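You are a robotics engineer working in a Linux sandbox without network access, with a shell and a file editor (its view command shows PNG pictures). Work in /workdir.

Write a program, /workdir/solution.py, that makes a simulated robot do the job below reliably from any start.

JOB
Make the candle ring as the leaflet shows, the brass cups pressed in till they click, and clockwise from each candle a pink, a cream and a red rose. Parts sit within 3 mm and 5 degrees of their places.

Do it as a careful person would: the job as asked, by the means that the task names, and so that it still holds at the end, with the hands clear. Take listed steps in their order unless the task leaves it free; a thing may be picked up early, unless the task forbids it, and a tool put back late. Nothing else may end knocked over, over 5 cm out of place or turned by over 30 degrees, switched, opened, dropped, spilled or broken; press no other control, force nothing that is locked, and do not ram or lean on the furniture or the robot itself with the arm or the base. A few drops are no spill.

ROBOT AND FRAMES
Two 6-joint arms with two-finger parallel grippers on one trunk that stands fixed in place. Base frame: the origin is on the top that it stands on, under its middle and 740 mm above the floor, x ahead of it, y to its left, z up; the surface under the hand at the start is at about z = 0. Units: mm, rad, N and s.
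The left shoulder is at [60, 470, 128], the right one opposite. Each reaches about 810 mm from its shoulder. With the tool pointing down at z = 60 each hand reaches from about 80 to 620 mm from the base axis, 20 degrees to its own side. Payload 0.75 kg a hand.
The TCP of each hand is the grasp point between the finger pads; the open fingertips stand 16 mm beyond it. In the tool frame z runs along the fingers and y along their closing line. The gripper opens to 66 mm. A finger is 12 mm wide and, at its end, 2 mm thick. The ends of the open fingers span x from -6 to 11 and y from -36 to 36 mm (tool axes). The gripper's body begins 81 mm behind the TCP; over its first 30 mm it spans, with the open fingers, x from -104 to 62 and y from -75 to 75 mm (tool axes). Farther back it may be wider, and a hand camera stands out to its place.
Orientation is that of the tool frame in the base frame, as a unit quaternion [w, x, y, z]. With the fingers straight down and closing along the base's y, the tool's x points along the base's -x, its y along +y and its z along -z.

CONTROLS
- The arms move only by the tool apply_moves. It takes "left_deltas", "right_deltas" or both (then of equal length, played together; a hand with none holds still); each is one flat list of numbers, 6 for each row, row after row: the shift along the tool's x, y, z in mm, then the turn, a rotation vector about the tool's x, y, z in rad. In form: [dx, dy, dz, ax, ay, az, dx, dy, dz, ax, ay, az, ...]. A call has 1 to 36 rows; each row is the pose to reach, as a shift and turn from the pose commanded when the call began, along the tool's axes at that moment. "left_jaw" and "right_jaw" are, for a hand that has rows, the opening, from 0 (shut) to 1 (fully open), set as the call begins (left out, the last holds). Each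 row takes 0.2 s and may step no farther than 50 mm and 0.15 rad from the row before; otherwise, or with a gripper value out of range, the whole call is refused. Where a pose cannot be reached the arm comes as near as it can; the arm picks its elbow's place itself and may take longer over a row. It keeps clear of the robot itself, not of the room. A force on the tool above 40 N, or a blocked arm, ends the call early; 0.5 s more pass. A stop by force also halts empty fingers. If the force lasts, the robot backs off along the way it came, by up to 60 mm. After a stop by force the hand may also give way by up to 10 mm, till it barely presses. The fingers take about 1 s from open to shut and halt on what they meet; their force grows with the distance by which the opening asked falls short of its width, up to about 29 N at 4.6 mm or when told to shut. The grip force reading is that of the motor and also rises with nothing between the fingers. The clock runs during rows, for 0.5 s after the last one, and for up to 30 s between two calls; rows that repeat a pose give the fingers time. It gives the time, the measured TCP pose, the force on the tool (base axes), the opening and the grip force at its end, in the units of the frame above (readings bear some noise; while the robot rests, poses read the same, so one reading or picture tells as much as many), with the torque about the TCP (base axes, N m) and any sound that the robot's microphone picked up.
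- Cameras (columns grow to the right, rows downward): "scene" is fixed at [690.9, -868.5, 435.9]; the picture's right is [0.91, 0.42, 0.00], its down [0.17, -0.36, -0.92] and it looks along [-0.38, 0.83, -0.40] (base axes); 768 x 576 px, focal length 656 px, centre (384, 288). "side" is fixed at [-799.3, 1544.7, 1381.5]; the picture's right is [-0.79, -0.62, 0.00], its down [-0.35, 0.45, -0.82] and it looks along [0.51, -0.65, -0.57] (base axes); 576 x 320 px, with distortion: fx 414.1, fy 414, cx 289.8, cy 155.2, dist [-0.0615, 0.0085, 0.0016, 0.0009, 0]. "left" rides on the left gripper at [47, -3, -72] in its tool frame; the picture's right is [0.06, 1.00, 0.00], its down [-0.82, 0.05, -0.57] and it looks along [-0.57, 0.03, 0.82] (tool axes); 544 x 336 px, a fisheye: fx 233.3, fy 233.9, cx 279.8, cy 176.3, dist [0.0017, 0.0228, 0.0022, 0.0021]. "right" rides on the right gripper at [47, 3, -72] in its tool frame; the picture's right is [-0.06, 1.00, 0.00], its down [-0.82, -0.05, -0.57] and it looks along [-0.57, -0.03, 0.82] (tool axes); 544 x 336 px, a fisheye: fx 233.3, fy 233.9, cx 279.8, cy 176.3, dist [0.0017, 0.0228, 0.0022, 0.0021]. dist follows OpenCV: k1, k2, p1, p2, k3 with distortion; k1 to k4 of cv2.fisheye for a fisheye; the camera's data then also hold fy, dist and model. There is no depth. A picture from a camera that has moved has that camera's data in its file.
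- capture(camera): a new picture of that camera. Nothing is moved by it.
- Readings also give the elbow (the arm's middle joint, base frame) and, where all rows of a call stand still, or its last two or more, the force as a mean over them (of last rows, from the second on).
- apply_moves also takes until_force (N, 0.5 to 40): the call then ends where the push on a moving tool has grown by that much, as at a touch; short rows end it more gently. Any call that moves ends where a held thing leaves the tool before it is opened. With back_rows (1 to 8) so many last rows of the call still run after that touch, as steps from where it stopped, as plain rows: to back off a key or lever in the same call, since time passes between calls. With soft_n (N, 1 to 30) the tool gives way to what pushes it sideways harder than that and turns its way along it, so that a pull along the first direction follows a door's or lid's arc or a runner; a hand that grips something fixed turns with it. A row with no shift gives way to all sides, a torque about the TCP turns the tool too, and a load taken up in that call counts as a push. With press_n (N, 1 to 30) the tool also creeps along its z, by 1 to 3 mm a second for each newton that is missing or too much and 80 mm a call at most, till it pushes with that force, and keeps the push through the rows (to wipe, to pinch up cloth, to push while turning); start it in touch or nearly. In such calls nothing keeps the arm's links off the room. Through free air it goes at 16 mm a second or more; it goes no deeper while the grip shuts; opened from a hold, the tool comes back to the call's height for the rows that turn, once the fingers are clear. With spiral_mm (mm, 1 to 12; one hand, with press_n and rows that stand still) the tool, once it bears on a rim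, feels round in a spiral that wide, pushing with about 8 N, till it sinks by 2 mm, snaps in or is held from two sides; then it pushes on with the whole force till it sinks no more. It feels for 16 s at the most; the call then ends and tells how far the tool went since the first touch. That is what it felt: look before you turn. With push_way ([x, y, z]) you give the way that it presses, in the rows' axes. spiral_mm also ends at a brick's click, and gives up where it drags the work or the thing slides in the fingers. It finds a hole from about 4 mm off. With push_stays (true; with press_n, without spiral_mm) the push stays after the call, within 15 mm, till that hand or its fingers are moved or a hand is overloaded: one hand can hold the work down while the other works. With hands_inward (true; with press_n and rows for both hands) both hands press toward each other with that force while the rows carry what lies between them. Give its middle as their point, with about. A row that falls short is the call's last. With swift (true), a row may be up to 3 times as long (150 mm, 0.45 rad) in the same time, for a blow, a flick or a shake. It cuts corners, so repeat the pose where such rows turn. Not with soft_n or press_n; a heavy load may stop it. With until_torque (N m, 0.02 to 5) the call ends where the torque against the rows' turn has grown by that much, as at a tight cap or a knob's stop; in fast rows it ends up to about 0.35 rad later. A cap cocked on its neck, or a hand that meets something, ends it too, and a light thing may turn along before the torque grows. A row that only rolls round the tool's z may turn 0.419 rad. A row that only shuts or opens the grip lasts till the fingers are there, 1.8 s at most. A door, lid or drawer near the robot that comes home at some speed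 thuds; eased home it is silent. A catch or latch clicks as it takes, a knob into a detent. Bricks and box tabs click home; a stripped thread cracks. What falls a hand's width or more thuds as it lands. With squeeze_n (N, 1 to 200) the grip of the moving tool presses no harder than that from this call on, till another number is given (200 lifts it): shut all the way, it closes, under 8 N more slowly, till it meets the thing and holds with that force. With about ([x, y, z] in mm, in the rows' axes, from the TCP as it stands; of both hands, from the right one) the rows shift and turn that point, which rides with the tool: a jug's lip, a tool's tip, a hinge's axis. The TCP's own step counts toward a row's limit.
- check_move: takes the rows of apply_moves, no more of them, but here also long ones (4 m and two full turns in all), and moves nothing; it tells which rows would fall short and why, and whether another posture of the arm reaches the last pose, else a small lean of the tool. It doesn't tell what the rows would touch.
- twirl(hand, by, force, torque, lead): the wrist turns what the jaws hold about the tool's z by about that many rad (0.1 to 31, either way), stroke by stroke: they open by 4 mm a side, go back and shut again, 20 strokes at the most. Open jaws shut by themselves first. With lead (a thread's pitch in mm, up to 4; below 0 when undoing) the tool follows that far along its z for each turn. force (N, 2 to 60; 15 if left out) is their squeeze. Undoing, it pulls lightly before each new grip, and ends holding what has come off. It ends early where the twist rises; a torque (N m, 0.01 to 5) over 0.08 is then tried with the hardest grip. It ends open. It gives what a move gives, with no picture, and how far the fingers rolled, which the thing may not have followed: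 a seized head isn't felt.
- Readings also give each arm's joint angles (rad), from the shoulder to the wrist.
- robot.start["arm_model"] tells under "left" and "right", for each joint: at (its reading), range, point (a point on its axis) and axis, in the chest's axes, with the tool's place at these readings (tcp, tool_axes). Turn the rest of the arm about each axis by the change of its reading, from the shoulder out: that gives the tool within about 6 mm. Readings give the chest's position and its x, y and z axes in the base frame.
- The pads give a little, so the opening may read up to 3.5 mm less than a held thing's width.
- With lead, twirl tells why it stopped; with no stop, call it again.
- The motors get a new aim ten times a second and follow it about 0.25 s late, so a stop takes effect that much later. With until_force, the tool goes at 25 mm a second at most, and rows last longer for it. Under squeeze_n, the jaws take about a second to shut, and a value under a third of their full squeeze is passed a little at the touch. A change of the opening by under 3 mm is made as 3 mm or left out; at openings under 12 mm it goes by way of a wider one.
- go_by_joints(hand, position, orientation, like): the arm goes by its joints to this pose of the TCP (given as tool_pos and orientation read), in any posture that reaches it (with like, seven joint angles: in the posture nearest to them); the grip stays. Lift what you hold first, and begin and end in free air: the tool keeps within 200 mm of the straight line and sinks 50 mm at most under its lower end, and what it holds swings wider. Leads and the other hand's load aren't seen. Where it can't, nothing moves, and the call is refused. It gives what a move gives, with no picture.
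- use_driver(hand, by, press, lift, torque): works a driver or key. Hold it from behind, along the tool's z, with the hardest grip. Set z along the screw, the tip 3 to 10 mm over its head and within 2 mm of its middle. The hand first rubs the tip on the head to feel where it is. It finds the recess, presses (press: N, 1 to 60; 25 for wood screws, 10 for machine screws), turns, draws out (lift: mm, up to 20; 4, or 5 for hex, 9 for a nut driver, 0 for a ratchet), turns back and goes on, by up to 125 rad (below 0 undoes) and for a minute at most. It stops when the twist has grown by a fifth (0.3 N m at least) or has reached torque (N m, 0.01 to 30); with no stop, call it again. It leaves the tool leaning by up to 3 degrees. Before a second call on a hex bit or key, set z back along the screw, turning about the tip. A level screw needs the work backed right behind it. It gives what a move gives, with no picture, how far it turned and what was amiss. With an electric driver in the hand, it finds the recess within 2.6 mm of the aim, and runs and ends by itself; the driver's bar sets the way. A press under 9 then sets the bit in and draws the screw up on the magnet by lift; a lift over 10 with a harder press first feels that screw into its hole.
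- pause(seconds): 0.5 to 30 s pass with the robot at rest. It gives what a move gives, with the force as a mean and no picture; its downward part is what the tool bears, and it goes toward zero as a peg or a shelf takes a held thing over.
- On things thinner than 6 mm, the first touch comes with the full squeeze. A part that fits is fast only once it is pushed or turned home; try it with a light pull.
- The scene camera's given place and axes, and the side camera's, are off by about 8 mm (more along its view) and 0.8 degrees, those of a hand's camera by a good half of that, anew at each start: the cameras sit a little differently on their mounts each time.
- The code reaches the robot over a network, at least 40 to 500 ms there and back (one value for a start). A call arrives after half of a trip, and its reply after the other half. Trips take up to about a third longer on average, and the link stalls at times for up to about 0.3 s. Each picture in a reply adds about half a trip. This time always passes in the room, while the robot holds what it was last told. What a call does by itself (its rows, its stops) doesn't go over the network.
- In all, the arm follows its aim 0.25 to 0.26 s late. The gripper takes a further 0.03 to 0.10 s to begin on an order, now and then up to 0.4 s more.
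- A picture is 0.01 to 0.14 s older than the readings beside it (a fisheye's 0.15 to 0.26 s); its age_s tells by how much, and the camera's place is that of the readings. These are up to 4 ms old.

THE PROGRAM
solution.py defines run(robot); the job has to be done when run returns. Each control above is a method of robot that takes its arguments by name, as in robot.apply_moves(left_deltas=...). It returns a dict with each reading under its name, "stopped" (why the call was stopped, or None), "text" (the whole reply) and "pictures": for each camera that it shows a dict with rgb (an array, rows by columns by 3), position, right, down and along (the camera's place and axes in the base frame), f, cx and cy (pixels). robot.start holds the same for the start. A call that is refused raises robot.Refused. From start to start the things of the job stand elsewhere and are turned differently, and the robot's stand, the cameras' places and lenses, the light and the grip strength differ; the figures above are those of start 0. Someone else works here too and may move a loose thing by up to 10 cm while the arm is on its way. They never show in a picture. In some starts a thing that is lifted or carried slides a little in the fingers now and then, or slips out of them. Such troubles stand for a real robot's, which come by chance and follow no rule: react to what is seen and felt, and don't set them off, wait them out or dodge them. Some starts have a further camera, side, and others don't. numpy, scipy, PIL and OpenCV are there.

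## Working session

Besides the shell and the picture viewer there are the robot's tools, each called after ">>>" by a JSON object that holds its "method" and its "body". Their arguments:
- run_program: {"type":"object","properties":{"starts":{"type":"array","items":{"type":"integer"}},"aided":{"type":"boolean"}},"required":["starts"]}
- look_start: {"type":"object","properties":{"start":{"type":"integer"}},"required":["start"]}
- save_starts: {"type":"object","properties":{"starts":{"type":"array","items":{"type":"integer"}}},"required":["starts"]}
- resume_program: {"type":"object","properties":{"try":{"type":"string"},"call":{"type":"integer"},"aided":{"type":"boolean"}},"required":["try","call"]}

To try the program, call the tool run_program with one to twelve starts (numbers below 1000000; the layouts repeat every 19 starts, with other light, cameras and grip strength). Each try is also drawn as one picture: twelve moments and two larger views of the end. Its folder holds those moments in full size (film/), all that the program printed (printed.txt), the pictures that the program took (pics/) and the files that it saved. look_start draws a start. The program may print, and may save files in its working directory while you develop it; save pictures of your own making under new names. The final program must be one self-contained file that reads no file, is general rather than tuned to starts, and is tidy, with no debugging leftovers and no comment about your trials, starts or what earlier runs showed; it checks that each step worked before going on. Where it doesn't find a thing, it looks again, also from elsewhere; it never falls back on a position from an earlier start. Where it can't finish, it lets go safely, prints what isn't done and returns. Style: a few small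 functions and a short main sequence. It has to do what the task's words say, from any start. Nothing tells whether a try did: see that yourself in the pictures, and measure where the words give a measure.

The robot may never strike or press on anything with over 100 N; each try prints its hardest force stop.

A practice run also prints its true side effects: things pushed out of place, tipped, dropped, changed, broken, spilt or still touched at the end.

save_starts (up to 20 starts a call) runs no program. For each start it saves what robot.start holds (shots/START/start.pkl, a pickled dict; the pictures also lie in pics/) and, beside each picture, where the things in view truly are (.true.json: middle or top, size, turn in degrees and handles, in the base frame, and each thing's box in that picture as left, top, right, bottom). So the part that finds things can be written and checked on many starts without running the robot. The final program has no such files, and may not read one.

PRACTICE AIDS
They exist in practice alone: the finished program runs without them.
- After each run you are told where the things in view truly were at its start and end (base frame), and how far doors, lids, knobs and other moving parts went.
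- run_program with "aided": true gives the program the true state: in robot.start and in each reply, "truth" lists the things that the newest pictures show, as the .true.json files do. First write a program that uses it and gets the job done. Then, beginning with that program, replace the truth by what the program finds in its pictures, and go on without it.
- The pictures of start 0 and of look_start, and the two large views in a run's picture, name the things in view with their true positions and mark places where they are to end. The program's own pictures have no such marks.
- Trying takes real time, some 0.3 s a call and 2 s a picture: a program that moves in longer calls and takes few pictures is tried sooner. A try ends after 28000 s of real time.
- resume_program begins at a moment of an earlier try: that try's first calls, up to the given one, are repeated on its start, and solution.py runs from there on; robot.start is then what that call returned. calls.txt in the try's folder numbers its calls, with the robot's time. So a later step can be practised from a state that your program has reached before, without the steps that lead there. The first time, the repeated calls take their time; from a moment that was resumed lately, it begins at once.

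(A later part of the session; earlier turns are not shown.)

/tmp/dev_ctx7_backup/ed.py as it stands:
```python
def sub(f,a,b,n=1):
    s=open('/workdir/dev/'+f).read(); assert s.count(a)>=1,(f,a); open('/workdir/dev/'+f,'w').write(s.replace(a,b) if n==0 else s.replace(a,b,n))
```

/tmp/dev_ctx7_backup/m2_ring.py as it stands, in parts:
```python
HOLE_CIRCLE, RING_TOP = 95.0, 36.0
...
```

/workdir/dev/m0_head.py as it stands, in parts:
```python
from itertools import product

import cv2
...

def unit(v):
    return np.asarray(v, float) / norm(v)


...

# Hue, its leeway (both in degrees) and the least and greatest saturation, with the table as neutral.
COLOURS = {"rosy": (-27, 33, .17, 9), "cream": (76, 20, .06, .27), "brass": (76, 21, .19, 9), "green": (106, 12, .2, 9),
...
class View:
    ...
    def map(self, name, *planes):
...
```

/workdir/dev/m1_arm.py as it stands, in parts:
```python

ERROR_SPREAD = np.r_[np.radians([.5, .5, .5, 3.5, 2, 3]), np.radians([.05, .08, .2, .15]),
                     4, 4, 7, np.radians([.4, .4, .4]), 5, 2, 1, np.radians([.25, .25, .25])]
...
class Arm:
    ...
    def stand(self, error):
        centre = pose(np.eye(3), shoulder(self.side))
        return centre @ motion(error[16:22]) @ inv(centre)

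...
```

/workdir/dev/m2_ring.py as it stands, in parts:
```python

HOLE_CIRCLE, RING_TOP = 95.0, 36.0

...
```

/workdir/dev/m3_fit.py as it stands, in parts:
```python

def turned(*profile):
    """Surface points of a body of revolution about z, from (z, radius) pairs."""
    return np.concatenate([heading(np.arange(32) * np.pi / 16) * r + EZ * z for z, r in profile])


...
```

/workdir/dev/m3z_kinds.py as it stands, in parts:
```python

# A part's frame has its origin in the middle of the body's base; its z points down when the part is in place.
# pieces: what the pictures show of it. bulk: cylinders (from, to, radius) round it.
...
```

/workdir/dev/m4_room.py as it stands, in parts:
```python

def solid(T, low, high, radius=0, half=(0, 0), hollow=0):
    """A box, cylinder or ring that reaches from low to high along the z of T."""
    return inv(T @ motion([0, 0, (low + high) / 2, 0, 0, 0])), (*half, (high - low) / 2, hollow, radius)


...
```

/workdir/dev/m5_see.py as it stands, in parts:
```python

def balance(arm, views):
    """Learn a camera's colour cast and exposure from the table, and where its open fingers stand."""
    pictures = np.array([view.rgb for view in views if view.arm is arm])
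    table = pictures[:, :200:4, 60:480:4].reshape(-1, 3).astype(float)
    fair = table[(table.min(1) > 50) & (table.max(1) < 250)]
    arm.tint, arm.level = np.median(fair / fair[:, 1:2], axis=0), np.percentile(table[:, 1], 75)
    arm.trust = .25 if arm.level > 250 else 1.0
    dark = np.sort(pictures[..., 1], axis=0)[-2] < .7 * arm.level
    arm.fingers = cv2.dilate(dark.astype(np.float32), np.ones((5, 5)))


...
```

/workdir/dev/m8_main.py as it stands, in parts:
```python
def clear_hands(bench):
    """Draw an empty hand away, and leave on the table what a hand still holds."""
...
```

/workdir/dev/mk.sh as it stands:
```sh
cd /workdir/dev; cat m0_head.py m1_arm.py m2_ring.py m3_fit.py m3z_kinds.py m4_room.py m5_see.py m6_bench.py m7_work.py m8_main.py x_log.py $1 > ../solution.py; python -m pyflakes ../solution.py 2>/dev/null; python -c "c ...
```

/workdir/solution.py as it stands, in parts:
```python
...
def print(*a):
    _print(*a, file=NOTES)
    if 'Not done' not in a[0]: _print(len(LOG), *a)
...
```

```bash
cd /workdir/dev; cat m6_bench.py m8_main.py x_log.py
```

```text
VIEWPOINTS = [(300, 160, 260, -2.2, .3), (170, 50, 250, -1.9, -.2), (320, 40, 190, -1.2, .1), (400, 0, 200, -1.0, .45),
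              (250, 110, 260, -1.2, .1), (330, 120, 230, -.7, -.1), (190, 90, 220, -.5, -.4), (200, 70, 220, .7, -.3),
              (450, 240, 190, .7, -.3), (480, 190, 200, 1.2, -.5), (210, 170, 200, .5, -.5), (220, 250, 190, -1.0, -.4),
              (260, 60, 200, -2.0, -.1), (180, 160, 190, -2.4, 0), (240, 450, 200, -1.8, -.4), (380, 440, 220, -1.8, -.4),
              (460, 420, 200, -1.5, -.4), (320, 410, 280, -2.7, -.5), (230, 480, 250, -1.7, -.6), (390, 420, 300, .8, -.1)]
ROBOT = [solid(spot(0, 0), 0, 200, 54)] + [solid(spot(58, y), 0, *size) for y in (470, -470) for size in ((170, 70), (86, 95, (25, 17)))]
TURNS = np.arange(24) * np.pi / 12


class Bench:
    """The arms, and what is known of the things before them."""

    def __init__(self, robot):
        link = Link(robot)
        self.arms = left, right = Arm(link, "left"), Arm(link, "right")
        left.other, right.other = right, left
        self.ring, self.loose, self.placed, self.failures, self.misses = None, [], [], [], []
        self.furniture = [solid(spot(0, 0), 0, 125, 3000), solid(pose(rot(EY * .5), [500, 190, 0]), 0, 350, 0, (3, 300))]
        self.doubt = np.eye(2 * len(ERROR_SPREAD))
        self.random = np.random.default_rng(1)

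    def seat(self, kind, hole):
        return Record(kind=kind, T=along(hole_at(self.ring, hole) + EZ * kind.seat, -EZ), score=1)

    def room(self, arm, floor=45, but=None, other_at=None):
        parts = self.loose + [self.seat(*step) for step in self.placed]
        solids = [solid(part.T, *size) for part in parts if part is not but for size in part.kind.bulk]
        if self.ring is not None:
            solids.append(solid(spot(*self.ring), 0, RING_TOP, 26, hollow=94))
        return Room([solid(spot(0, 0), -200, floor, 3000), *ROBOT, *self.furniture, *solids], arm.other, other_at)

    def go(self, arm, T, jaw=None):
        self.room(arm, other_at=()).travel(arm, T, jaw)

    def park(self, arm):
        T = tool([290, 400 * SIDE[arm.side], 270])
        if norm(delta(arm.here(), T)[:3]) > 30:
            self.go(arm, T)

    def look_at(self, arm, p, way, slant, distance=150, other_at=()):
        """A picture of the point from a free place, at about this slant from the vertical, along or against the way."""
        room, options = self.room(arm, other_at=other_at), []
        for turn, zenith, far in product(TURNS, slant + np.array([0, -.2, .15, -.45]), distance + np.array([0, 40, 90])):
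            sight = heading(turn) * np.sin(zenith) - EZ * np.cos(zenith)
            T = tool(p - sight * far, turn, zenith - .35) @ pose(np.eye(3), -arm.mount[:3, 3])
            free = min(room.distance(p - sight * np.arange(45, far, 15)[:, None]).min(), 12)
            worth = 2 * free + 20 * abs(heading(turn) @ way) - 25 * abs(zenith - slant) - far / 12 + self.random.random()
            options.append(Record(poses=[T], gap=66, worth=worth - norm(T[:3, 3] - shoulder(arm.side)) / 100, enough=25))
        best = room.choose(arm, options)
        if best.room < 8:
            raise Trouble("no place to look from")
        self.go(arm, best.poses[0], jaw=66)
        return arm.look()

    def survey(self, shake=0):
        """Look at the whole table with both hands, and find everything on it."""
        views = []
        for arm in self.arms:
            self.park(arm.other)
            s, room = SIDE[arm.side], self.room(arm, 125, other_at=())
            for x, y, z, turn, tilt in VIEWPOINTS + self.random.normal(size=(len(VIEWPOINTS), 5)) * [12, 12, 0, .15, .05] * shake:
                T = tool([x, y * s, z], turn * s, tilt)
                if room.choose(arm, [Record(poses=[T], gap=66, worth=0, enough=20)]).room > 8:
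                    room.travel(arm, T, jaw=66)
                    views.append(arm.look())
            self.park(arm)
            balance(arm, views)
        if not (self.fit_ring(views, *find_empty_ring(views)) if self.ring is None else self.track_ring(views)):
            raise Trouble("the ring is not to be seen")
        self.take_stock(views)

    def take_stock(self, views):
        rack = solid(find_plate(views, "white", RACK, 45), 0, RACK[2], 0, RACK[:2])
        block, leaflet = find_plate(views, "wood", BLOCK, 90), find_plate(views, "white", LEAFLET, 45, Room([rack]))
        self.furniture = [rack, solid(block, 0, BLOCK[2], 0, BLOCK[:2]), solid(spot(leaflet[0, 3] + 395, 0), 0, 900, 0, (200, 2000)),
                          solid(leaflet @ motion([-21, 0, 0, 0, .52, 0]) @ spot(50, 0), 0, 330, 0, (53, 215))]
        taken = [middle(self.seat(*step)) for step in self.placed]
        found, self.loose = find_parts(views, *TABLE, block, self.loose), []
        for part in found:
            missing = 3 - sum(kind is part.kind for kind in [*(kind for kind, _ in self.placed), *(part.kind for part in self.loose)])
            if all(norm(middle(part) - p) > 28 for p in taken) and part.score > (.3 if missing > 0 else .8):
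                self.loose.append(part)
        note("loose", *[f"{part.kind.name} {middle(part).round()} {part.score:.2f};" for part in self.loose])

    def misses_at(self, part):
        return sum(norm(middle(part) - p) < 25 for p in self.misses)

    def kinds_at(self, hole):
        return [kind for kind, k in self.placed if k == hole]

    def landmark(self, view, p, hole):
        """Where the picture shows this hole, by its rim or its cup."""
        if norm(view.T[:3, 3] - p) > 340 or unit(view.T[:3, 3] - p)[2] < .45:
            return None
        if not self.kinds_at(hole):
            return rim_centre(view, p)
        if CUP in self.kinds_at(hole):
            brass = turned((-28, 13.5), (-26.5, 13.6), (-15 * (COLLAR in self.kinds_at(hole)), 13.1))
            T, agree, _ = fit_outline([view], [piece("brass", brass)], along(p, -EZ), [5, 5, .01, .001, .001, .001], (5, 3, 2, 1.5))
            return T[:3, 3] if agree > .45 else None

    def search_ring(self, views):
        """The ring's rough pose, from the pattern of its holes and of the parts in them."""
        points = grid(self.ring, 250, 2, RING_TOP)
        moss, light = vote(views, ["green", "light"], points)
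        kernel = annulus(5, 7) - np.pad(annulus(0, 3.5), 4)
        empty, dark = np.maximum(cv2.filter2D(moss, -1, kernel), 0), ramp(cv2.filter2D(light, -1, kernel), -.3, .1)
        images = [empty * (1 - dark if hole % 4 else dark) for hole in range(12)]
        for kind, hole in self.placed:
            if kind.spike:
                images[hole] = cv2.filter2D(vote(views, [kind.colour], points + EZ * (kind.seat + 22))[0], -1, annulus(0, 6))
        best = (0, self.ring)
        for turn in self.ring[2] + np.arange(-105, 105) * .03:
            steps = np.round(hole_at([0, 0, turn], np.arange(12)) / 2).astype(int)
            score = sum(np.roll(image, (y, -x), (0, 1)) for image, (x, y, _) in zip(images, steps)) - .1 * abs(turn - self.ring[2])
            best = max(best, (score.max(), np.r_[points.reshape(-1, 3)[score.argmax(), :2], turn]), key=lambda found: found[0])
        return best[1]

    def fit_ring(self, views, ring, marks, least=2):
        """Take over the ring's pose and the arms' errors that suit the marks, if enough of them agree."""
        if len(marks) < least:
            return False
        ring, errors, doubt, misses = adjust(self.arms, self.doubt, ring, marks)
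        note("   ring", least, "".join("%x" % hole for _, hole, _ in marks[:16]), self.ring is not None and (ring - self.ring) * [1, 1, 100], "miss", misses[:16].round(1))
        if np.mean(misses < 2) < .6 or len({hole for (_, hole, _), miss in zip(marks, misses) if miss < 2}) < least:
            return False
        self.ring, self.doubt = ring, doubt
        self.arms[0].error, self.arms[1].error = errors
        for view in views:
            view.arm.locate(view)
        return True

    def marks(self, views, ring):
        return [(view, hole, p) for view in views for hole in range(12) if (p := self.landmark(view, hole_at(ring, hole), hole)) is not None]

    def track_ring(self, views, hole=None):
        """Follow the ring, which lies loose; tells whether two of its holes, or the one that matters, were seen."""
        marks = self.marks(views, self.ring)
        return (self.fit_ring(views, self.ring, marks, 2 - any(k == hole for _, k, _ in marks))
                or self.fit_ring(views, ring := self.search_ring(views), self.marks(views, ring), 3))

    def overview(self, arm):
        """Two pictures of the whole ring, which is found anew in them."""
        views = [self.look_at(arm, np.r_[self.ring[:2], RING_TOP], way, .3, 230) for way in (EX, EY)]
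        if not self.track_ring(views):
            raise Trouble("the ring is not to be seen")
        return views


def clear_hands(bench):
    """Draw an empty hand away, and leave on the table what a hand still holds."""
    for arm in sorted(bench.arms, key=lambda arm: bool(arm.held)):
        if arm.held and arm.gap() > 2:
            arm.line(shifted(arm.here(), EZ * np.clip(150 - arm.here()[2, 3], 0, 60)))
            lay_aside(bench, arm)
        elif arm.gap() < 62:
            arm.held = None
            arm.grip(min(arm.gap() + 14, 66))
            arm.back_off(50)
        bench.park(arm)


def check_ring(bench):
    """Look over the roses and candles of the finished ring with both hands."""
    views = []
    for arm in bench.arms:
        bench.park(arm.other)
        views += bench.overview(arm)
    for kind, hole in STEPS[6:]:
        note(kind.name, hole)
        check_seat(bench, arm, kind, hole, best_views(views, middle(bench.seat(kind, hole)), 4))


def steps_left(bench):
    return [step for step in STEPS if step not in bench.placed]


def make_ring(bench, again):
    clear_hands(bench)
    bench.survey(shake=again)
    for kind, hole in steps_left(bench):
        if not any(install(bench, kind, hole) for _ in range(3)):
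            raise Trouble(f"a {kind.name} could not be set in")
    check_ring(bench)


def succeeds(action, *arguments):
    try:
        action(*arguments)
        return True
    except (Trouble, ValueError, cv2.error) as trouble:
        print("Trouble:", trouble)
        if not isinstance(trouble, Trouble): note(traceback.format_exc())
        return False


def run(robot):
    bench = Bench(robot)
    for arm in bench.arms:
        arm.sync()
    setbacks = []
    while setbacks.count(len(bench.placed)) < 6 and not succeeds(make_ring, bench, bool(setbacks)):
        setbacks.append(len(bench.placed))
    any(succeeds(clear_hands, bench) for _ in range(3))
    for kind, hole in steps_left(bench):
        print(f"Not done: the {kind.name} in hole {hole}")


import pickle, time as _t, copy, traceback
LOG, SNAPS, TAG, BENCH = [], {}, [None], []
T0 = _t.time()
NOTES = open('notes.txt', 'w', buffering=1); _print = print
def note(*a): _print(len(LOG), *a, file=NOTES)
def print(*a):
    _print(*a, file=NOTES)
    if 'Not done' not in a[0]: _print(len(LOG), *a)
_call = Link.call
def _logged(self, name, **kw):
    r = _call(self, name, **kw)
    LOG.append(dict(name=name, args=kw, reply=dict(r), tag=TAG[0]))
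    if name == 'capture': LOG[-1]['reply']['pictures'] = {k: dict(p, rgb=None) for k, p in r['pictures'].items()}
    if r.get('stopped'): note('STOP', TAG[0], r['stopped'])
    s = [l for l in r['text'].split('\n') if 'sound' in l or 'heard' in l or 'out of reach' in l]
    if s: note('SOUND', str(s)[:200])
    return r
Link.call = _logged
_look = Arm.look
def _logged_look(self):
    v = _look(self)
    LOG[-1]['error'] = self.error.copy(); LOG[-1]['gap'] = v.gap; LOG[-1]['held'] = self.held and (self.held.kind.name, self.held.T.copy())
    return v
Arm.look = _logged_look
_init = Bench.__init__
def _logged_init(self, robot):
    _init(self, robot); BENCH.append(self)
Bench.__init__ = _logged_init
KINDS = {k.name: k for k in (CUP, COLLAR, CANDLE, RED, CREAM, PINK)}
def state(b):
    return copy.deepcopy(dict(ring=b.ring, doubt=b.doubt, furniture=b.furniture, loose=[(p.kind.name, p.T, p.score) for p in b.loose], placed=[(k.name, h) for k, h in b.placed],
                arms={a.side: {k: v for k, v in vars(a).items() if k not in ('link', 'other', 'held', 'fingers')} for a in b.arms}))
_install = install
def install(bench, kind, hole):
    TAG[0] = '%s %d' % (kind.name, hole); SNAPS[len(LOG)] = state(bench)
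    note('==', TAG[0], 't=%.0f cpu=%.0f wall=%.0f' % (bench.arms[0].link.last['time'], _t.process_time(), _t.time() - T0), bench.ring)
    return _install(bench, kind, hole)
def restore(robot, run, n):
    D = pickle.load(open('/workdir/runs/%s/log.pkl' % run, 'rb')); S = D['snaps'][n]
    b = Bench(Record(start=D['start'])); link = b.arms[0].link; link.robot, link.last = robot, robot.start
    if 'time' not in link.last: link.call('pause', seconds=.5)
    b.ring, b.doubt, b.furniture = S['ring'], S['doubt'], S['furniture']
    b.loose = [Record(kind=KINDS[k], T=T, score=s) for k, T, s in S['loose']]; b.placed = [(KINDS[k], h) for k, h in S['placed']]
    for a in b.arms: vars(a).update(S['arms'][a.side]); a.fingers = D['arms'][a.side]['fingers']
    LOG[:] = D['log'][:n]; SNAPS.update({k: v for k, v in D['snaps'].items() if k < n}); robot.start = D['start']
    return b
_run = run
def run(robot):
    try:
        _run(robot)
    except Exception:
        traceback.print_exc(file=__import__('sys').stdout)
    finally:
        b = BENCH[0]; _print('placed', len(b.placed)); note('end t=%.0f' % b.arms[0].link.last['time'], len(b.placed), b.ring)
        pickle.dump(dict(log=LOG, start=dict(robot.start), snaps=SNAPS, end=state(b), arms={a.side: {k: v for k, v in vars(a).items() if k not in ('link', 'other', 'held')} for a in b.arms}), open('log.pkl', 'wb'))
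np.set_printoptions(precision=2, suppress=True, linewidth=200)
```

```bash
cd /workdir/dev; cat m7_work.py; cat x_drop.py d0.py
```

```text
SLANTS = (.3, .45, .6, .8)
HOVER = 55


def grip_pose(hold, slant, pad, roll=0.0, twist=0.0):
    """The tool in a part's frame: slanting from the part's axis toward its x, the camera on the tip's side unless twisted."""
    return pose(rot(EZ * roll) @ rot(-EY * slant) @ rot(EZ * twist), -EZ * hold) @ pose(np.eye(3), [-2.5, 0, -pad])


def axis_frame(T, up=EZ):
    return along(T[:3, 3], T[:3, 2], up)


def holding(held, frame):
    """The tool's pose that puts the held part at this frame, with the hand on the side of its x."""
    return frame @ inv(axis_frame(held.T, -EZ))


def slant_of(held):
    return np.arctan2(held.T[0, 2], held.T[2, 2])


def show_pose(arm):
    s = SIDE[arm.side]
    return holding(arm.held, along([220, 23 * s, 205], heading(-2.1 * s)))


def leanings(T, pivot, axis):
    """The pose, and the same tipped about an axis through the pivot."""
    for angle in (0, .3, -.3, .6, -.6):
        yield pose(rot(axis * angle), pivot) @ shifted(T, -pivot)


def over_hole(held, p, turn, height, ahead=0, shift=0, lean=0):
    """The tool's pose that holds the part this high over p, ahead toward the hand, shifted and leaning along the closing line."""
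    across = heading(turn + np.pi / 2)
    return holding(held, along(p + EZ * height + heading(turn) * ahead + across * shift, -EZ - across * lean, heading(turn)))


def plan_placing(bench, arm, held, hole):
    kind, p, options = held.kind, hole_at(bench.ring, hole), []
    for turn, spare in product(TURNS, (7, 4)):
        T, edge = over_hole(held, p, turn, kind.release), over_hole(held, p, turn, kind.entry, *kind.way_in[0][1:])
        options.append(Record(poses=[T, drawn_back(T, 30), drawn_back(T, 65), edge, over_hole(held, p, turn, kind.entry + HOVER)],
                              turn=turn, gap=2 * (kind.radius + spare), enough=spare + 3,
                              worth=heading(turn) @ unit(shoulder(arm.side) - p) + bench.random.random()))
    return bench.room(arm, 0).choose(arm, options)


def ease_of_placing(bench, arm, kind, hole):
    """For each slant of the grip, how well the arm can set the part in: 0 at best, under -5 if it had better not."""
    plans = {slant: plan_placing(bench, arm, Record(kind=kind, T=inv(grip_pose(kind.hold, slant, kind.pads[0]))), hole) for slant in SLANTS}
    doubt = 4 * bench.failures.count((arm, kind, hole))
    return {slant: min(plan.room - 9, 0) - plan.strain - 10 * abs(slant - .6) - doubt for slant, plan in plans.items()}


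def plan_grasp(bench, arm, part, ease, near=None):
    """The best grip on a loose part, given the ease of placing it; near is a tool pose to keep close to."""
    kind, frame, options = part.kind, axis_frame(part.T), []
    slants = SLANTS + ((1.0, 1.2, 1.4, 1.57, 1.75, 1.95) if kind.stem else ())
    for slant, roll, flip, skew in product(slants, TURNS, (0, 1), kind.skews):
        T = frame @ grip_pose(0, slant, 0, roll, np.pi * flip + skew)
        tilt, aside = np.arccos(np.clip(-T[2, 2], -1, 1)), skew != 0 or flip and not kind.stem
        worth = max(ease[slant] if slant in SLANTS and not flip else max(ease.values()) - 3, -9 - 4 * (slant < 1.1))
        worth -= 4 * tilt + 4 * T[2, 1] ** 2 + flip + 3 * aside + 2 * abs(skew) + (0 if near is None else 3 * norm(delta(near, T)[3:]))
        worth += (.5 + 2 * bench.misses_at(part)) * bench.random.random()
        for pad, spare in product(kind.pads, (9, 6, 3.5)) if tilt < 1.1 else ():
            T, gap = frame @ grip_pose(kind.hold, slant, pad, roll, np.pi * flip + skew), 2 * (kind.radius + spare)
            if carry(T, [(x, y * gap / 2, 16) for x in (-2, 7) for y in (-1, 1)])[:, 2].min() > -1:
                poses = [T, drawn_back(T, 25), drawn_back(T, 65), shifted(T, EZ * 35), shifted(T, EZ * 85)]
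                options.append(Record(poses=poses, part=part, gap=gap, aside=aside, worth=worth - .4 * (pad - kind.pads[0]), enough=spare))
    return bench.room(arm, -4, part).choose(arm, options)


def has_hold(arm, kind):
    return -9 < arm.gap() - 2 * kind.radius < 4


def pick(bench, kind, ease):
    """Take up the part of this kind that is easiest to get at; returns the plan that was carried out."""
    plans = [plan_grasp(bench, arm, part, ease[arm]) for part in bench.loose if part.kind is kind for arm in bench.arms]
    plans = [plan for plan in plans if plan.room > -6]
    if not plans:
        raise Trouble(f"no {kind.name} is in sight and reach")
    plan = max(plans, key=lambda plan: plan.merit + 20 * min(plan.part.score, .9) - 8 * bench.misses_at(plan.part))
    arm, part, across = plan.arm, plan.part, plan.poses[0][:3, 1]
    needed = min(.35 * part.score, .45) * arm.trust ** .5 * .7 ** bench.misses_at(part)
    bench.misses.append(middle(part))
    bench.park(arm.other)
    side = bench.look_at(arm, middle(part), across, .7)
    bench.go(arm, plan.poses[2], jaw=plan.gap)
    found = fit_part([side, arm.look()], kind, leanings(part.T, middle(part), across) if kind.spike else [part.T], kind.play)
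    note("  pick", arm.side, middle(part), "room %.1f gap %.0f" % (plan.room, plan.gap), "shown", found.shown, "change", delta(part.T, found.T), "needed %.2f" % needed, "aside", plan.aside)
    part.T = found.T
    if found.shown.mean() < needed or found.shown[1] < needed / 3:
        raise Trouble(f"a {kind.name} is not where it was")
    if (plan := plan_grasp(bench, arm, part, ease[arm], plan.poses[0])).room < -6:
        raise Trouble(f"a {kind.name} is out of reach")
    take(bench, arm, part, plan)
    bench.misses.pop()
    return plan


def take(bench, arm, part, plan):
    T, close, far, lifted, high = plan.poses
    bench.go(arm, far, jaw=plan.gap)
    for stop in (close, T):
        arm.line(stop, step=12)
        arm.settle(stop, within=1.0 if plan.room < 6 else 1.6)
    note("    at", delta(T, arm.here()), "room %.1f gap %.0f" % (plan.room, plan.gap))
    if norm(delta(T, arm.here())[:3]) < 6:
        arm.grip(0, squeeze_n=part.kind.squeeze)
    note("    gap", arm.gap())
    if not has_hold(arm, part.kind):
        raise Trouble(f"the fingers missed a {part.kind.name}")
    arm.held = Record(kind=part.kind, T=inv(arm.here()) @ part.T, views=[])
    arm.held.T[1, 3] -= middle(arm.held)[1]
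    bench.loose.remove(part)
    arm.line(lifted, step=8)
    arm.line(high)


def measure(arm, views):
    """Find how the held part sits in the fingers; tells whether it was clearly seen, and as in its earlier pictures."""
    held, kind, hand, spread = arm.held, arm.held.kind, views[0].tool, [6, 6, 6, .2, .2, .1]
    if not has_hold(arm, kind):
        raise Trouble(f"a {kind.name} has left the fingers")
    T = hand @ held.T
    slid = [T @ pose(np.eye(3), EZ * far) for far in (9, 18, 27) if far < kind.length / 3]
    found = fit_part(views, kind, [*leanings(T, hand[:3, 3], hand[:3, 1]), *slid], spread)
    note("    measure", found.agree, "change", delta(T, found.T), "held", (inv(hand) @ found.T)[:3, 3], "%.2f" % slant_of(held))
    least = max(found.agree.mean() - .2, .35)
    if held.views:
        for view, place in held.views:
            view.T = hand @ place
        found = fit_part(views + [view for view, _ in held.views], kind, [T], spread)
        note("    joint", found.agree, "change", delta(T, found.T))
    if clear := found.agree[:2].mean() > least and found.agree.min() > .15:
        held.T = inv(hand) @ found.T
    return clear


def show(bench, arm):
    """Hold the part up before both cameras."""
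    bench.go(arm, show_pose(arm))
    side = bench.look_at(arm.other, carry(arm.here(), arm.held.T[:3, 3]), arm.here()[:3, 1], 1.2, 140)
    views, arm.held.views = [arm.look(), side], []
    if measure(arm, views):
        arm.held.views = [(view, inv(views[0].tool) @ view.T) for view in views]
    return bool(arm.held.views)


def hand_over(giver, taker, T, part, squeeze, width, opening):
    """The taker moves in to the pose T and grips the part; if it has it, the giver lets go and backs off."""
    taker.line(T, step=15)
    taker.settle(T, within=1.5)
    before, gap = taker.gap(), taker.grip(0, squeeze_n=squeeze)
    note("    hand_over", taker.side, gap)
    if max(2, width - 9) < gap < width + 4:
        giver.held, taker.held = None, Record(kind=part.kind, T=inv(taker.here()) @ part.T, views=[])
    free = taker if giver.held else giver
    free.grip(opening if free is giver else before)
    free.back_off(50)
    return free is giver


def regrip(bench, arm, slant):
    """Change the grip to this slant, while the other hand holds the part by its lower end."""
    kind, other = arm.held.kind, arm.other
    arm.line(show_pose(arm))
    part, width = Record(kind=kind, T=axis_frame(arm.here() @ arm.held.T)), 2 * kind.bulk[-1][2]
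    vise = part.T @ grip_pose(-kind.stem, 2.37, 7, -SIDE[arm.side] * np.pi / 2)
    bench.go(other, drawn_back(vise, 40), jaw=width + 16)
    if not hand_over(arm, other, vise, part, 15, width, 2 * kind.radius + 21):
        return
    grip = grip_pose(kind.hold, slant, kind.pads[0])
    for _ in range(2):
        bench.go(arm, drawn_back(part.T @ grip, 50))
        found = fit_part([arm.look()], kind, [part.T], [2, 2, 2, .06, .06, .01])
        note("    regrip", found.agree, delta(part.T, found.T))
        part.T = axis_frame(found.T)
        if hand_over(other, arm, part.T @ grip, part, kind.squeeze, 2 * kind.radius, width + 24):
            return
    raise Trouble(f"the grip on a {kind.name} could not be changed")


def grip_suits(held):
    """Whether the part sits squarely in the fingers, and so that they stay clear of the ring."""
    kind = held.kind
    x, _, z = carry(inv(axis_frame(held.T, -EZ)), [2.5, 0, kind.pads[0]])
    return .2 < slant_of(held) < .95 and abs(held.T[1, 2]) < .2 and abs(x) < 8 and -z > kind.hold - 2 - kind.length / 7


def press(arm, T):
    """Push the held cup home, harder and harder till it clicks."""
    for force in (8, 13, 18, 23, 28, 33):
        clicked = arm.link.clicks
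        arm.push_down(T, arm.held.T[:3, 3], force)
        note("    press", force, delta(T @ arm.held.T, arm.here() @ arm.held.T), arm.link.last[arm.side + "_ft_force"], arm.link.clicks)
        if clicked:
            break
    arm.follow([arm.joints()])
    return arm.link.clicks > 0


def lies_at(views, kind, T, within):
    """Whether the pictures show the part at the pose T."""
    found = fit_part(views, kind, [T], [4, 4, 4 if kind is not CANDLE else 2, .08, .08, .3])
    off = middle(found) - middle(Record(kind=kind, T=T))
    note("    offset", found.shown, off, found.T[:2, 2])
    return found.shown.max() > (.22 if kind is COLLAR else .38) and norm(off) < within


def insert(bench, arm, hole, plan, nudge):
    """Set the held part into its hole under the other hand's camera; tells whether it went in."""
    held, kind, other, p = arm.held, arm.held.kind, arm.other, hole_at(bench.ring, hole)

    def above(*station):
        return over_hole(held, hole_at(bench.ring, hole) + nudge, plan.turn, *station)

    def watch():
        return bench.look_at(other, p + EZ * (kind.entry - kind.spike + HOVER / 2), plan.poses[0][:3, 1], .85, other_at=plan.poses)

    if not (in_sight := bench.track_ring([watch()], hole)):
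        bench.overview(other)
        watch()
    if norm(hole_at(bench.ring, hole) - p) > 8:
        return False
    bench.go(arm, above(kind.entry + HOVER))
    views = [arm.look(), other.look()]
    if bench.track_ring(views, hole) < in_sight or norm(hole_at(bench.ring, hole) - p) > 10 or not (measure(arm, views) and grip_suits(held)):
        return False
    first, *way_in = [above(kind.entry + height, *aside) for height, *aside in kind.way_in]
    if not within_limits(*map(arm.joints_for, [first, above(kind.release), above(kind.entry + HOVER)])):
        return False
    arm.line(first, step=12)
    arm.settle(first, carry(held.T, EZ * kind.spike), .6)
    arm.link.clicks, held.views = 0, []
    for stops, slack in ((way_in, 5.5), ([above(kind.release)], 12 if kind is CUP else 8)):
        arm.line(*stops, step=3)
        lag = (arm.here() @ held.T - stops[-1] @ held.T)[:3, 3]
        note("    lag", lag)
        if lag[2] > slack:
            break
    else:
        if press(arm, above(0)) if kind is CUP else lies_at([arm.look(), other.look()], kind, above(kind.release) @ held.T, 6):
            arm.grip(plan.gap)
            arm.held = None
            arm.back_off(60)
            return True
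    arm.line(above(kind.entry + HOVER), step=8)
    return False


def lay_aside(bench, arm):
    """Leave the held part on a free spot of the table that both arms reach."""
    bench.park(arm.other)
    kind, options, spots = arm.held.kind, [], lattice((90, -400, 15), (520, 400, 15), 20).reshape(-1, 3)
    worths = np.minimum(bench.room(arm, -200).distance(spots), 75) + 8 * bench.random.random(len(spots))
    worths -= cdist(spots, [shoulder(side) for side in SIDE]).max(1) / 6
    for k, turn, pitch in product(np.argsort(-worths)[:60], TURNS, kind.rests):
        T = spot(0, 0, turn) @ motion([0, 0, 0, 0, pitch, 0]) @ spot(0, 0, np.pi) @ pose(np.eye(3), EZ * (kind.length - kind.spike) / 2)
        T = holding(arm.held, shifted(T, spots[k] - EZ * (13.5 + min(carry(T, p.points)[..., 2].min() for p in kind.pieces))))
        options.append(Record(poses=[T, shifted(T, EZ * 75), drawn_back(T, 65)], gap=2 * kind.radius + 18, enough=10,
                              worth=worths[k] - 40 * abs(pitch - kind.rests[0]) - norm(ik(arm.side, T)[3::2])))
    plan = bench.room(arm, -4).choose(arm, options)
    if plan.room < -5:
        raise Trouble(f"there is no place for a {kind.name}")
    bench.go(arm, plan.poses[1])
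    arm.line(plan.poses[0], step=12)
    arm.settle(plan.poses[0], within=2, upright=1)
    arm.grip(plan.gap)
    bench.loose.append(Record(kind=kind, T=arm.here() @ arm.held.T, score=1))
    note("  put down", middle(bench.loose[-1]))
    arm.held = None
    arm.line(plan.poses[2])


def check_seat(bench, arm, kind, hole, views):
    """Strike a part off that neither these pictures nor two closer ones show in its seat."""
    if not lies_at(views, kind, bench.seat(kind, hole).T, 6):
        bench.park(arm.other)
        views = [bench.look_at(arm, middle(bench.seat(kind, hole)), way, .6) for way in (EX, EY)]
        bench.track_ring(views, hole)
        if not lies_at(views, kind, bench.seat(kind, hole).T, 7):
            bench.placed.remove((kind, hole))
            bench.loose.append(bench.seat(kind, hole))
            raise Trouble(f"a {kind.name} does not sit in its place")


def install(bench, kind, hole):
    """Fetch a part and set it in, or else lay it where either arm can take it anew; tells whether it is in."""
    ease = {arm: ease_of_placing(bench, arm, kind, hole) for arm in bench.arms}
    note("  ease", *[np.array([*e.values()]) for e in ease.values()])
    grasp = pick(bench, kind, ease)
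    arm, regrips = grasp.arm, 0
    suited = max(ease[arm].values()) > min(-5, max(ease[arm.other].values()) - 3)
    for attempt in range(7 if suited and not grasp.aside else 0):
        if (kind.spike or kind.stem and attempt > 1) and not show(bench, arm):
            continue
        plan = plan_placing(bench, arm, arm.held, hole)
        if not grip_suits(arm.held) or plan.room < (0 if kind.stem and not regrips else -4):
            if not kind.stem or regrips > 1:
                break
            regrip(bench, arm, max(ease[arm], key=ease[arm].get))
            regrips += 1
        elif insert(bench, arm, hole, plan, bench.random.normal(size=3) * [.4, .4, 0] * max(attempt - regrips - 1, 0)):
            bench.placed.append((kind, hole))
            views = [arm.look(), arm.other.look()]
            bench.track_ring(views, hole)
            if kind is not CUP:
                check_seat(bench, arm, kind, hole, views)
            return True
    bench.failures.append((arm, kind, None if grasp.aside else hole))
    lay_aside(bench, arm)
    return False

def _run(robot):
    bench = Bench(robot); rng = np.random.default_rng(int(robot.start['pictures']['left']['rgb'].sum()))
    for arm in bench.arms: arm.sync()
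    bench.survey()
    for kind in (CANDLE, CANDLE, CANDLE, COLLAR, CUP, COLLAR):
        try:
            TAG[0] = 'drop ' + kind.name
            plan = pick(bench, kind, {arm: {s: -10 * abs(s - .6) for s in SLANTS} for arm in bench.arms}); arm = plan.arm
            mode = rng.choice(3) if kind is CANDLE else 2
            if mode == 0: arm.line(shifted(plan.poses[0], EZ * rng.uniform(40, 85) + rng.normal(size=3) * [4, 4, 0]))
            else:
                p = np.r_[bench.ring[:2], 0] + heading(np.array(rng.uniform(-2.6, -.8))) * rng.uniform(90, 200) + EZ * rng.uniform(110, 150)
                d = shoulder(arm.side) - p
                bench.go(arm, holding(arm.held, along(p, -EZ + rng.normal(size=3) * .12, d)))
            note('DROP', kind.name, mode, arm.here()[:3, 3])
            arm.held = None; arm.grip(60); arm.back_off(50); bench.park(arm)
        except Trouble as t:
            print('Trouble', t); succeeds(clear_hands, bench)
    TAG[0] = 'after'; succeeds(bench.survey, 1)
from ld import *
import time
RUNS=sorted(r for r in os.listdir('/workdir/runs') if r.startswith('026'))
def after(run):
    D=load(run); views=[v for v in D['V'].values() if v.tag=='after']
    for k,a in D['arm'].items(): a.error=D['end']['arms'][k]['error']
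    for v in views: v.arm.locate(v)
    T={}
    for e in D['log']:
        if e['tag']=='after':
            for t in e['reply'].get('truth') or []: T[(t['name'],*t['centre'])]=t
    T=list(T.values()); off=np.r_[D['end']['ring'][:2]-[t for t in T if 'ring' in t['name']][0]['centre'][:2],0]
    for t in T: t['p']=t['centre']+off
    return D,views,T
if __name__=='__main__':
    ims=[];lab=[]
    for run in RUNS:
        D,views,T=after(run)
        print(run,[(t['name'][:6],t['centre'],t['tilt']) for t in T if t['name'] in('candle','leaf collar')])
        print('    found',[(n,carry(M,[0,0,-8]).round(),M[2,2].round(1),round(s,2)) for n,M,s in D['end']['loose'] if 'rose' not in n])
        for t in T:
            if t['name']=='candle' and t['centre'][2]!=61:
                for v in best_views(views,t['p'],2):
                    u=v.pixels(t['p']).astype(int); ims.append(np.pad(v.rgb,((200,200),(200,200),(0,0)))[u[1]+130:u[1]+270,u[0]+130:u[0]+270]); lab.append(f"{run[-2:]} z{t['centre'][2]:.0f}")
    sheet(ims,'/tmp/a.png',10,lab)
```

```bash
cd /workdir; ls runs/025_start22; cat dev/fin.py; cat dev/ed.py; cat dev/ld.py; cat runs/025_start22/printed.txt | head; du -sh runs; df -h /workdir | tail -1
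```

```text
calls.txt
film
film.png
log.pkl
notes.txt
pics
printed.txt
solution.py
# end state of runs: truth (if aided) and a top-down picture from the last overview
from ld import *
ims=[]
for run in sys.argv[1:]:
    D=pickle.load(open(f'/workdir/runs/{run}/log.pkl','rb')); last={}
    caps=[e for e in D['log'] if e['name']=='capture']
    T=next((e['reply']['truth'] for e in caps[::-1] if len(e['reply'].get('truth') or [])>=16),None)
    if T:
        ring=[t for t in T if 'ring' in t['name']][0]; r=[*ring['centre'][:2],np.radians(ring['yaw']+90)]
        H=hole_at(r,np.arange(12))
        print(run,*['%s off %.1f tilt %d z %s |'%(n,max(norm(H[:,:2]-t['centre'][:2],axis=1).min() for t in T if t['name']==n),max(t['tilt'] for t in T if t['name']==n),sorted({t['centre'][2] for t in T if t['name']==n})) for n in ('leaf collar','rose head','candle')])
    files=sorted([f for f in glob.glob(f'/workdir/runs/{run}/pics/*.png') if '/000_' not in f],key=lambda f:int(os.path.basename(f).split('_')[0]))
    ring=D['end']['ring']; best=None
    for e,f in list(zip(caps,files))[-10:]:
        pic=dict(e['reply']['pictures'][e['args']['camera']]); pic['rgb']=cv2.imread(f)[...,::-1].copy(); v=View(pic)
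        d=norm(v.T[:2,3]-ring[:2])-v.T[2,3]*.5
        if best is None or d<best[0]: best=d,v
    v=best[1]; im=v.sample(v.rgb,grid(ring,160,1,65)); im=np.ascontiguousarray(im); cv2.putText(im,run,(3,14),0,.5,(255,0,0),1); ims.append(im)
while len(ims)%4: ims.append(ims[0]*0)
cv2.imwrite('/tmp/fin.png',np.vstack([np.hstack(ims[k:k+4]) for k in range(0,len(ims),4)])[...,::-1])
def sub(f,a,b,n=1):
    s=open('/workdir/dev/'+f).read(); assert s.count(a)>=1,(f,a); open('/workdir/dev/'+f,'w').write(s.replace(a,b) if n==0 else s.replace(a,b,n))
import pickle, sys, glob, os
sys.path.insert(0,'/workdir/dev')
from sheet import sheet
from plot import plots
for f in sorted(glob.glob('/workdir/dev/m[0-9]*_*.py')): exec(compile(open(f).read(),f,'exec'))
np.set_printoptions(precision=2, suppress=True, linewidth=170)
class FakeLink:
    def __init__(s,last): s.last=last
def load(run):
    D=pickle.load(open(f'/workdir/runs/{run}/log.pkl','rb'))
    link=FakeLink(D['start']); arms={}
    for s in SIDE:
        arms[s]=a=Arm.__new__(Arm); a.link=link; a.side=s; a.__dict__.update(D['arms'][s])
    D['arm']=arms; V={}; files=sorted([f for f in glob.glob(f'/workdir/runs/{run}/pics/*.png') if '/000_' not in f],key=lambda f:int(os.path.basename(f).split('_')[0]))
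    for i,e in enumerate(D['log']):
        if e['name']=='capture' and e['args']['camera'] in SIDE:
            pic=e['reply']['pictures'][e['args']['camera']]
            if pic['rgb'] is None: pic['rgb']=cv2.imread(files[len(V)])[...,::-1].copy()
            a=arms[e['args']['camera']]; link.call=lambda *x,**k: e['reply']
            a.error=e.get('error',a.error); v=a.look(); v.gap=e.get('gap',66); v.i=i; v.tag=e['tag']; V[i]=v
        elif 'time' in e['reply']: link.last=e['reply']
    D['V']=V
    return D
def aims(D,side):
    """(index, aim rows, reading) for each move of a side"""
    a=D['arm'][side]; a.link.last=D['start']; aim=a.reading(); out=[]
    for i,e in enumerate(D['log']):
        if e['name']=='go_by_joints' and e['args']['hand']==side:
            w,x,y,z=e['args']['orientation']; aim=pose(Rotation.from_quat([x,y,z,w]).as_matrix(),e['args']['position'])
        if e['name']=='apply_moves' and side+'_deltas' in e['args']:
            rows=[aim@motion(d) for d in np.reshape(e['args'][side+'_deltas'],(-1,6))]
            a.link.last=e['reply']; out.append((i,rows,a.reading())); aim=rows[-1]
            if e['reply']['stopped']: aim=a.reading()
    return out
exec(open('/workdir/dev/x_col.py').read())
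import json
STARTS=[1,2,3,4,5,9,10,12,15,16,17,18]
def truth(s):
    T={}
    for f in glob.glob(f'/workdir/shots/{s%19}/pics/*.true.json'):
        for t in json.load(open(f))['things']: T[(t['name'],*t['centre'])]=t
    return list(T.values())
STARTS=list(range(19))
def survey_run(s): return load(os.path.basename(glob.glob(f'/workdir/runs/01[45]_start{s}')[0]))
_survey_run=survey_run
def survey_run(s):
    D=_survey_run(s); ring,E=pickle.load(open('/workdir/dev/recal.pkl','rb'))[s]
    for k,a in D['arm'].items(): a.error=E[k]
    for v in D['V'].values(): v.arm.locate(v)
    D['ring']=ring
    return D
_survey_run2=survey_run
def survey_run(s):
    D=_survey_run2(s); D['views']=list(D['V'].values())
    for a in D['arm'].values(): balance(a,D['views'])
    T=truth(s); D['off']=np.r_[D['ring'][:2]-[t for t in T if 'ring' in t['name']][0]['centre'][:2],0]; D['truth']=T
    return D
placed 18
5.1G	runs
/dev/vda        252G  6.7G   75G   9% /
```

```bash
cd /workdir/dev; cp -r . /tmp/c9_backup_dev 2>/dev/null; mkdir -p old/c9; cp m*.py old/c9/
cat > build.py <<'EOF'
import glob, re
src = ''.join(open(f).read() for f in sorted(glob.glob('/workdir/dev/m[0-9]*_*.py')))
src = ''.join(l for l in src.splitlines(True) if not re.search(r'\bnote\(', l))
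compile(src, 's', 'exec')
open('/workdir/solution.py', 'w').write(src)
print(len(src.splitlines()), 'lines; longest', max(map(len, src.splitlines())))
EOF
python - <<'EOF'
from ed import sub
sub('m0_head.py','from itertools import product\n','''"""Make the candle ring: cups, leaf collars, roses and candles, in the leaflet's order.

Both hand cameras survey the table; the ring's holes tell each arm how far it truly is from its readings.
One hand then fetches each part and sets it in while the other hand's camera watches.
"""
from itertools import product
''')
sub('m0_head.py','def unit(v):','# Geometry\n\ndef unit(v):')
sub('m0_head.py','# Hue, its leeway','# Pictures\n\n# Hue, its leeway')
sub('m1_arm.py','ERROR_SPREAD = np.r_','''# Arms

# An arm's errors: joint offsets, sag under load, the camera on its mount, the shoulder on its stand.
ERROR_SPREAD = np.r_''')
sub('m2_ring.py','HOLE_CIRCLE, RING_TOP =','# The ring\n\nHOLE_CIRCLE, RING_TOP =')
sub('m3_fit.py','def turned(','# Fitting shapes to pictures\n\ndef turned(')
sub('m3z_kinds.py',"# A part's frame has","# The parts\n\n# A part's frame has")
sub('m4_room.py','def solid(','# Keeping clear of things\n\ndef solid(')
sub('m5_see.py','def balance(','# Finding things on the table\n\ndef balance(')
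sub('m6_bench.py','VIEWPOINTS = [','# Keeping track of the table\n\n# Survey poses of the left hand (x, y, z, turn, tilt); the right hand takes their mirror images.\nVIEWPOINTS = [')
sub('m7_work.py','SLANTS = (','# Picking and placing\n\nSLANTS = (')
sub('m8_main.py','def clear_hands(','# The job\n\ndef clear_hands(')
EOF
python build.py; python -m pyflakes ../solution.py; grep -n "note\|traceback\|print(" ../solution.py; sed -n 1,35p ../solution.py
```

```text
1415 lines; longest 158
1402:        print("Trouble:", trouble)
1415:        print(f"Not done: the {kind.name} in hole {hole}")
"""Make the candle ring: cups, leaf collars, roses and candles, in the leaflet's order.

Both hand cameras survey the table; the ring's holes tell each arm how far it truly is from its readings.
One hand then fetches each part and sets it in while the other hand's camera watches.
"""
from itertools import product

import cv2
import numpy as np
from scipy import ndimage
from scipy.optimize import least_squares
from scipy.signal import fftconvolve
from scipy.spatial.distance import cdist
from scipy.spatial.transform import Rotation

EX, EY, EZ = np.eye(3)
inv = np.linalg.inv
norm = np.linalg.norm


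class Trouble(Exception):
    pass


class Record:
    def __init__(self, **fields):
        self.__dict__.update(fields)


# Geometry

def unit(v):
    return np.asarray(v, float) / norm(v)
python3.13: No module named pyflakes
```

```bash
cd /workdir/dev; cat > unused.py <<'EOF'
import ast, collections
src=open('/workdir/solution.py').read(); t=ast.parse(src)
loads=collections.Counter(n.id for n in ast.walk(t) if isinstance(n,ast.Name) and isinstance(n.ctx,ast.Load))
attrs=collections.Counter(n.attr for n in ast.walk(t) if isinstance(n,ast.Attribute) and isinstance(n.ctx,ast.Load))
for n in ast.walk(t):
    if isinstance(n,(ast.FunctionDef,ast.ClassDef)) and not loads[n.name] and not attrs[n.name]: print('unused def',n.name)
    if isinstance(n,ast.FunctionDef):
        L={m.id for m in ast.walk(n) if isinstance(m,ast.Name) and isinstance(m.ctx,ast.Load)}
        S={m.id for m in ast.walk(n) if isinstance(m,ast.Name) and isinstance(m.ctx,ast.Store)}|{a.arg for a in n.args.args}
        if S-L-{'_','self'}: print(n.name,'unused',S-L-{'_','self'})
    if isinstance(n,ast.Attribute) and isinstance(n.ctx,ast.Store) and not attrs[n.attr]: print('attr never read',n.attr)
for n in t.body:
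    if isinstance(n,ast.Assign):
        for m in ast.walk(n):
            if isinstance(m,ast.Name) and isinstance(m.ctx,ast.Store) and not loads[m.id]: print('global',m.id)
EOF
python unused.py
```

```text
unused def run
unused def __init__
unused def __init__
unused def rays
unused def __init__
unused def __init__
unused def __init__
unused def __init__
```

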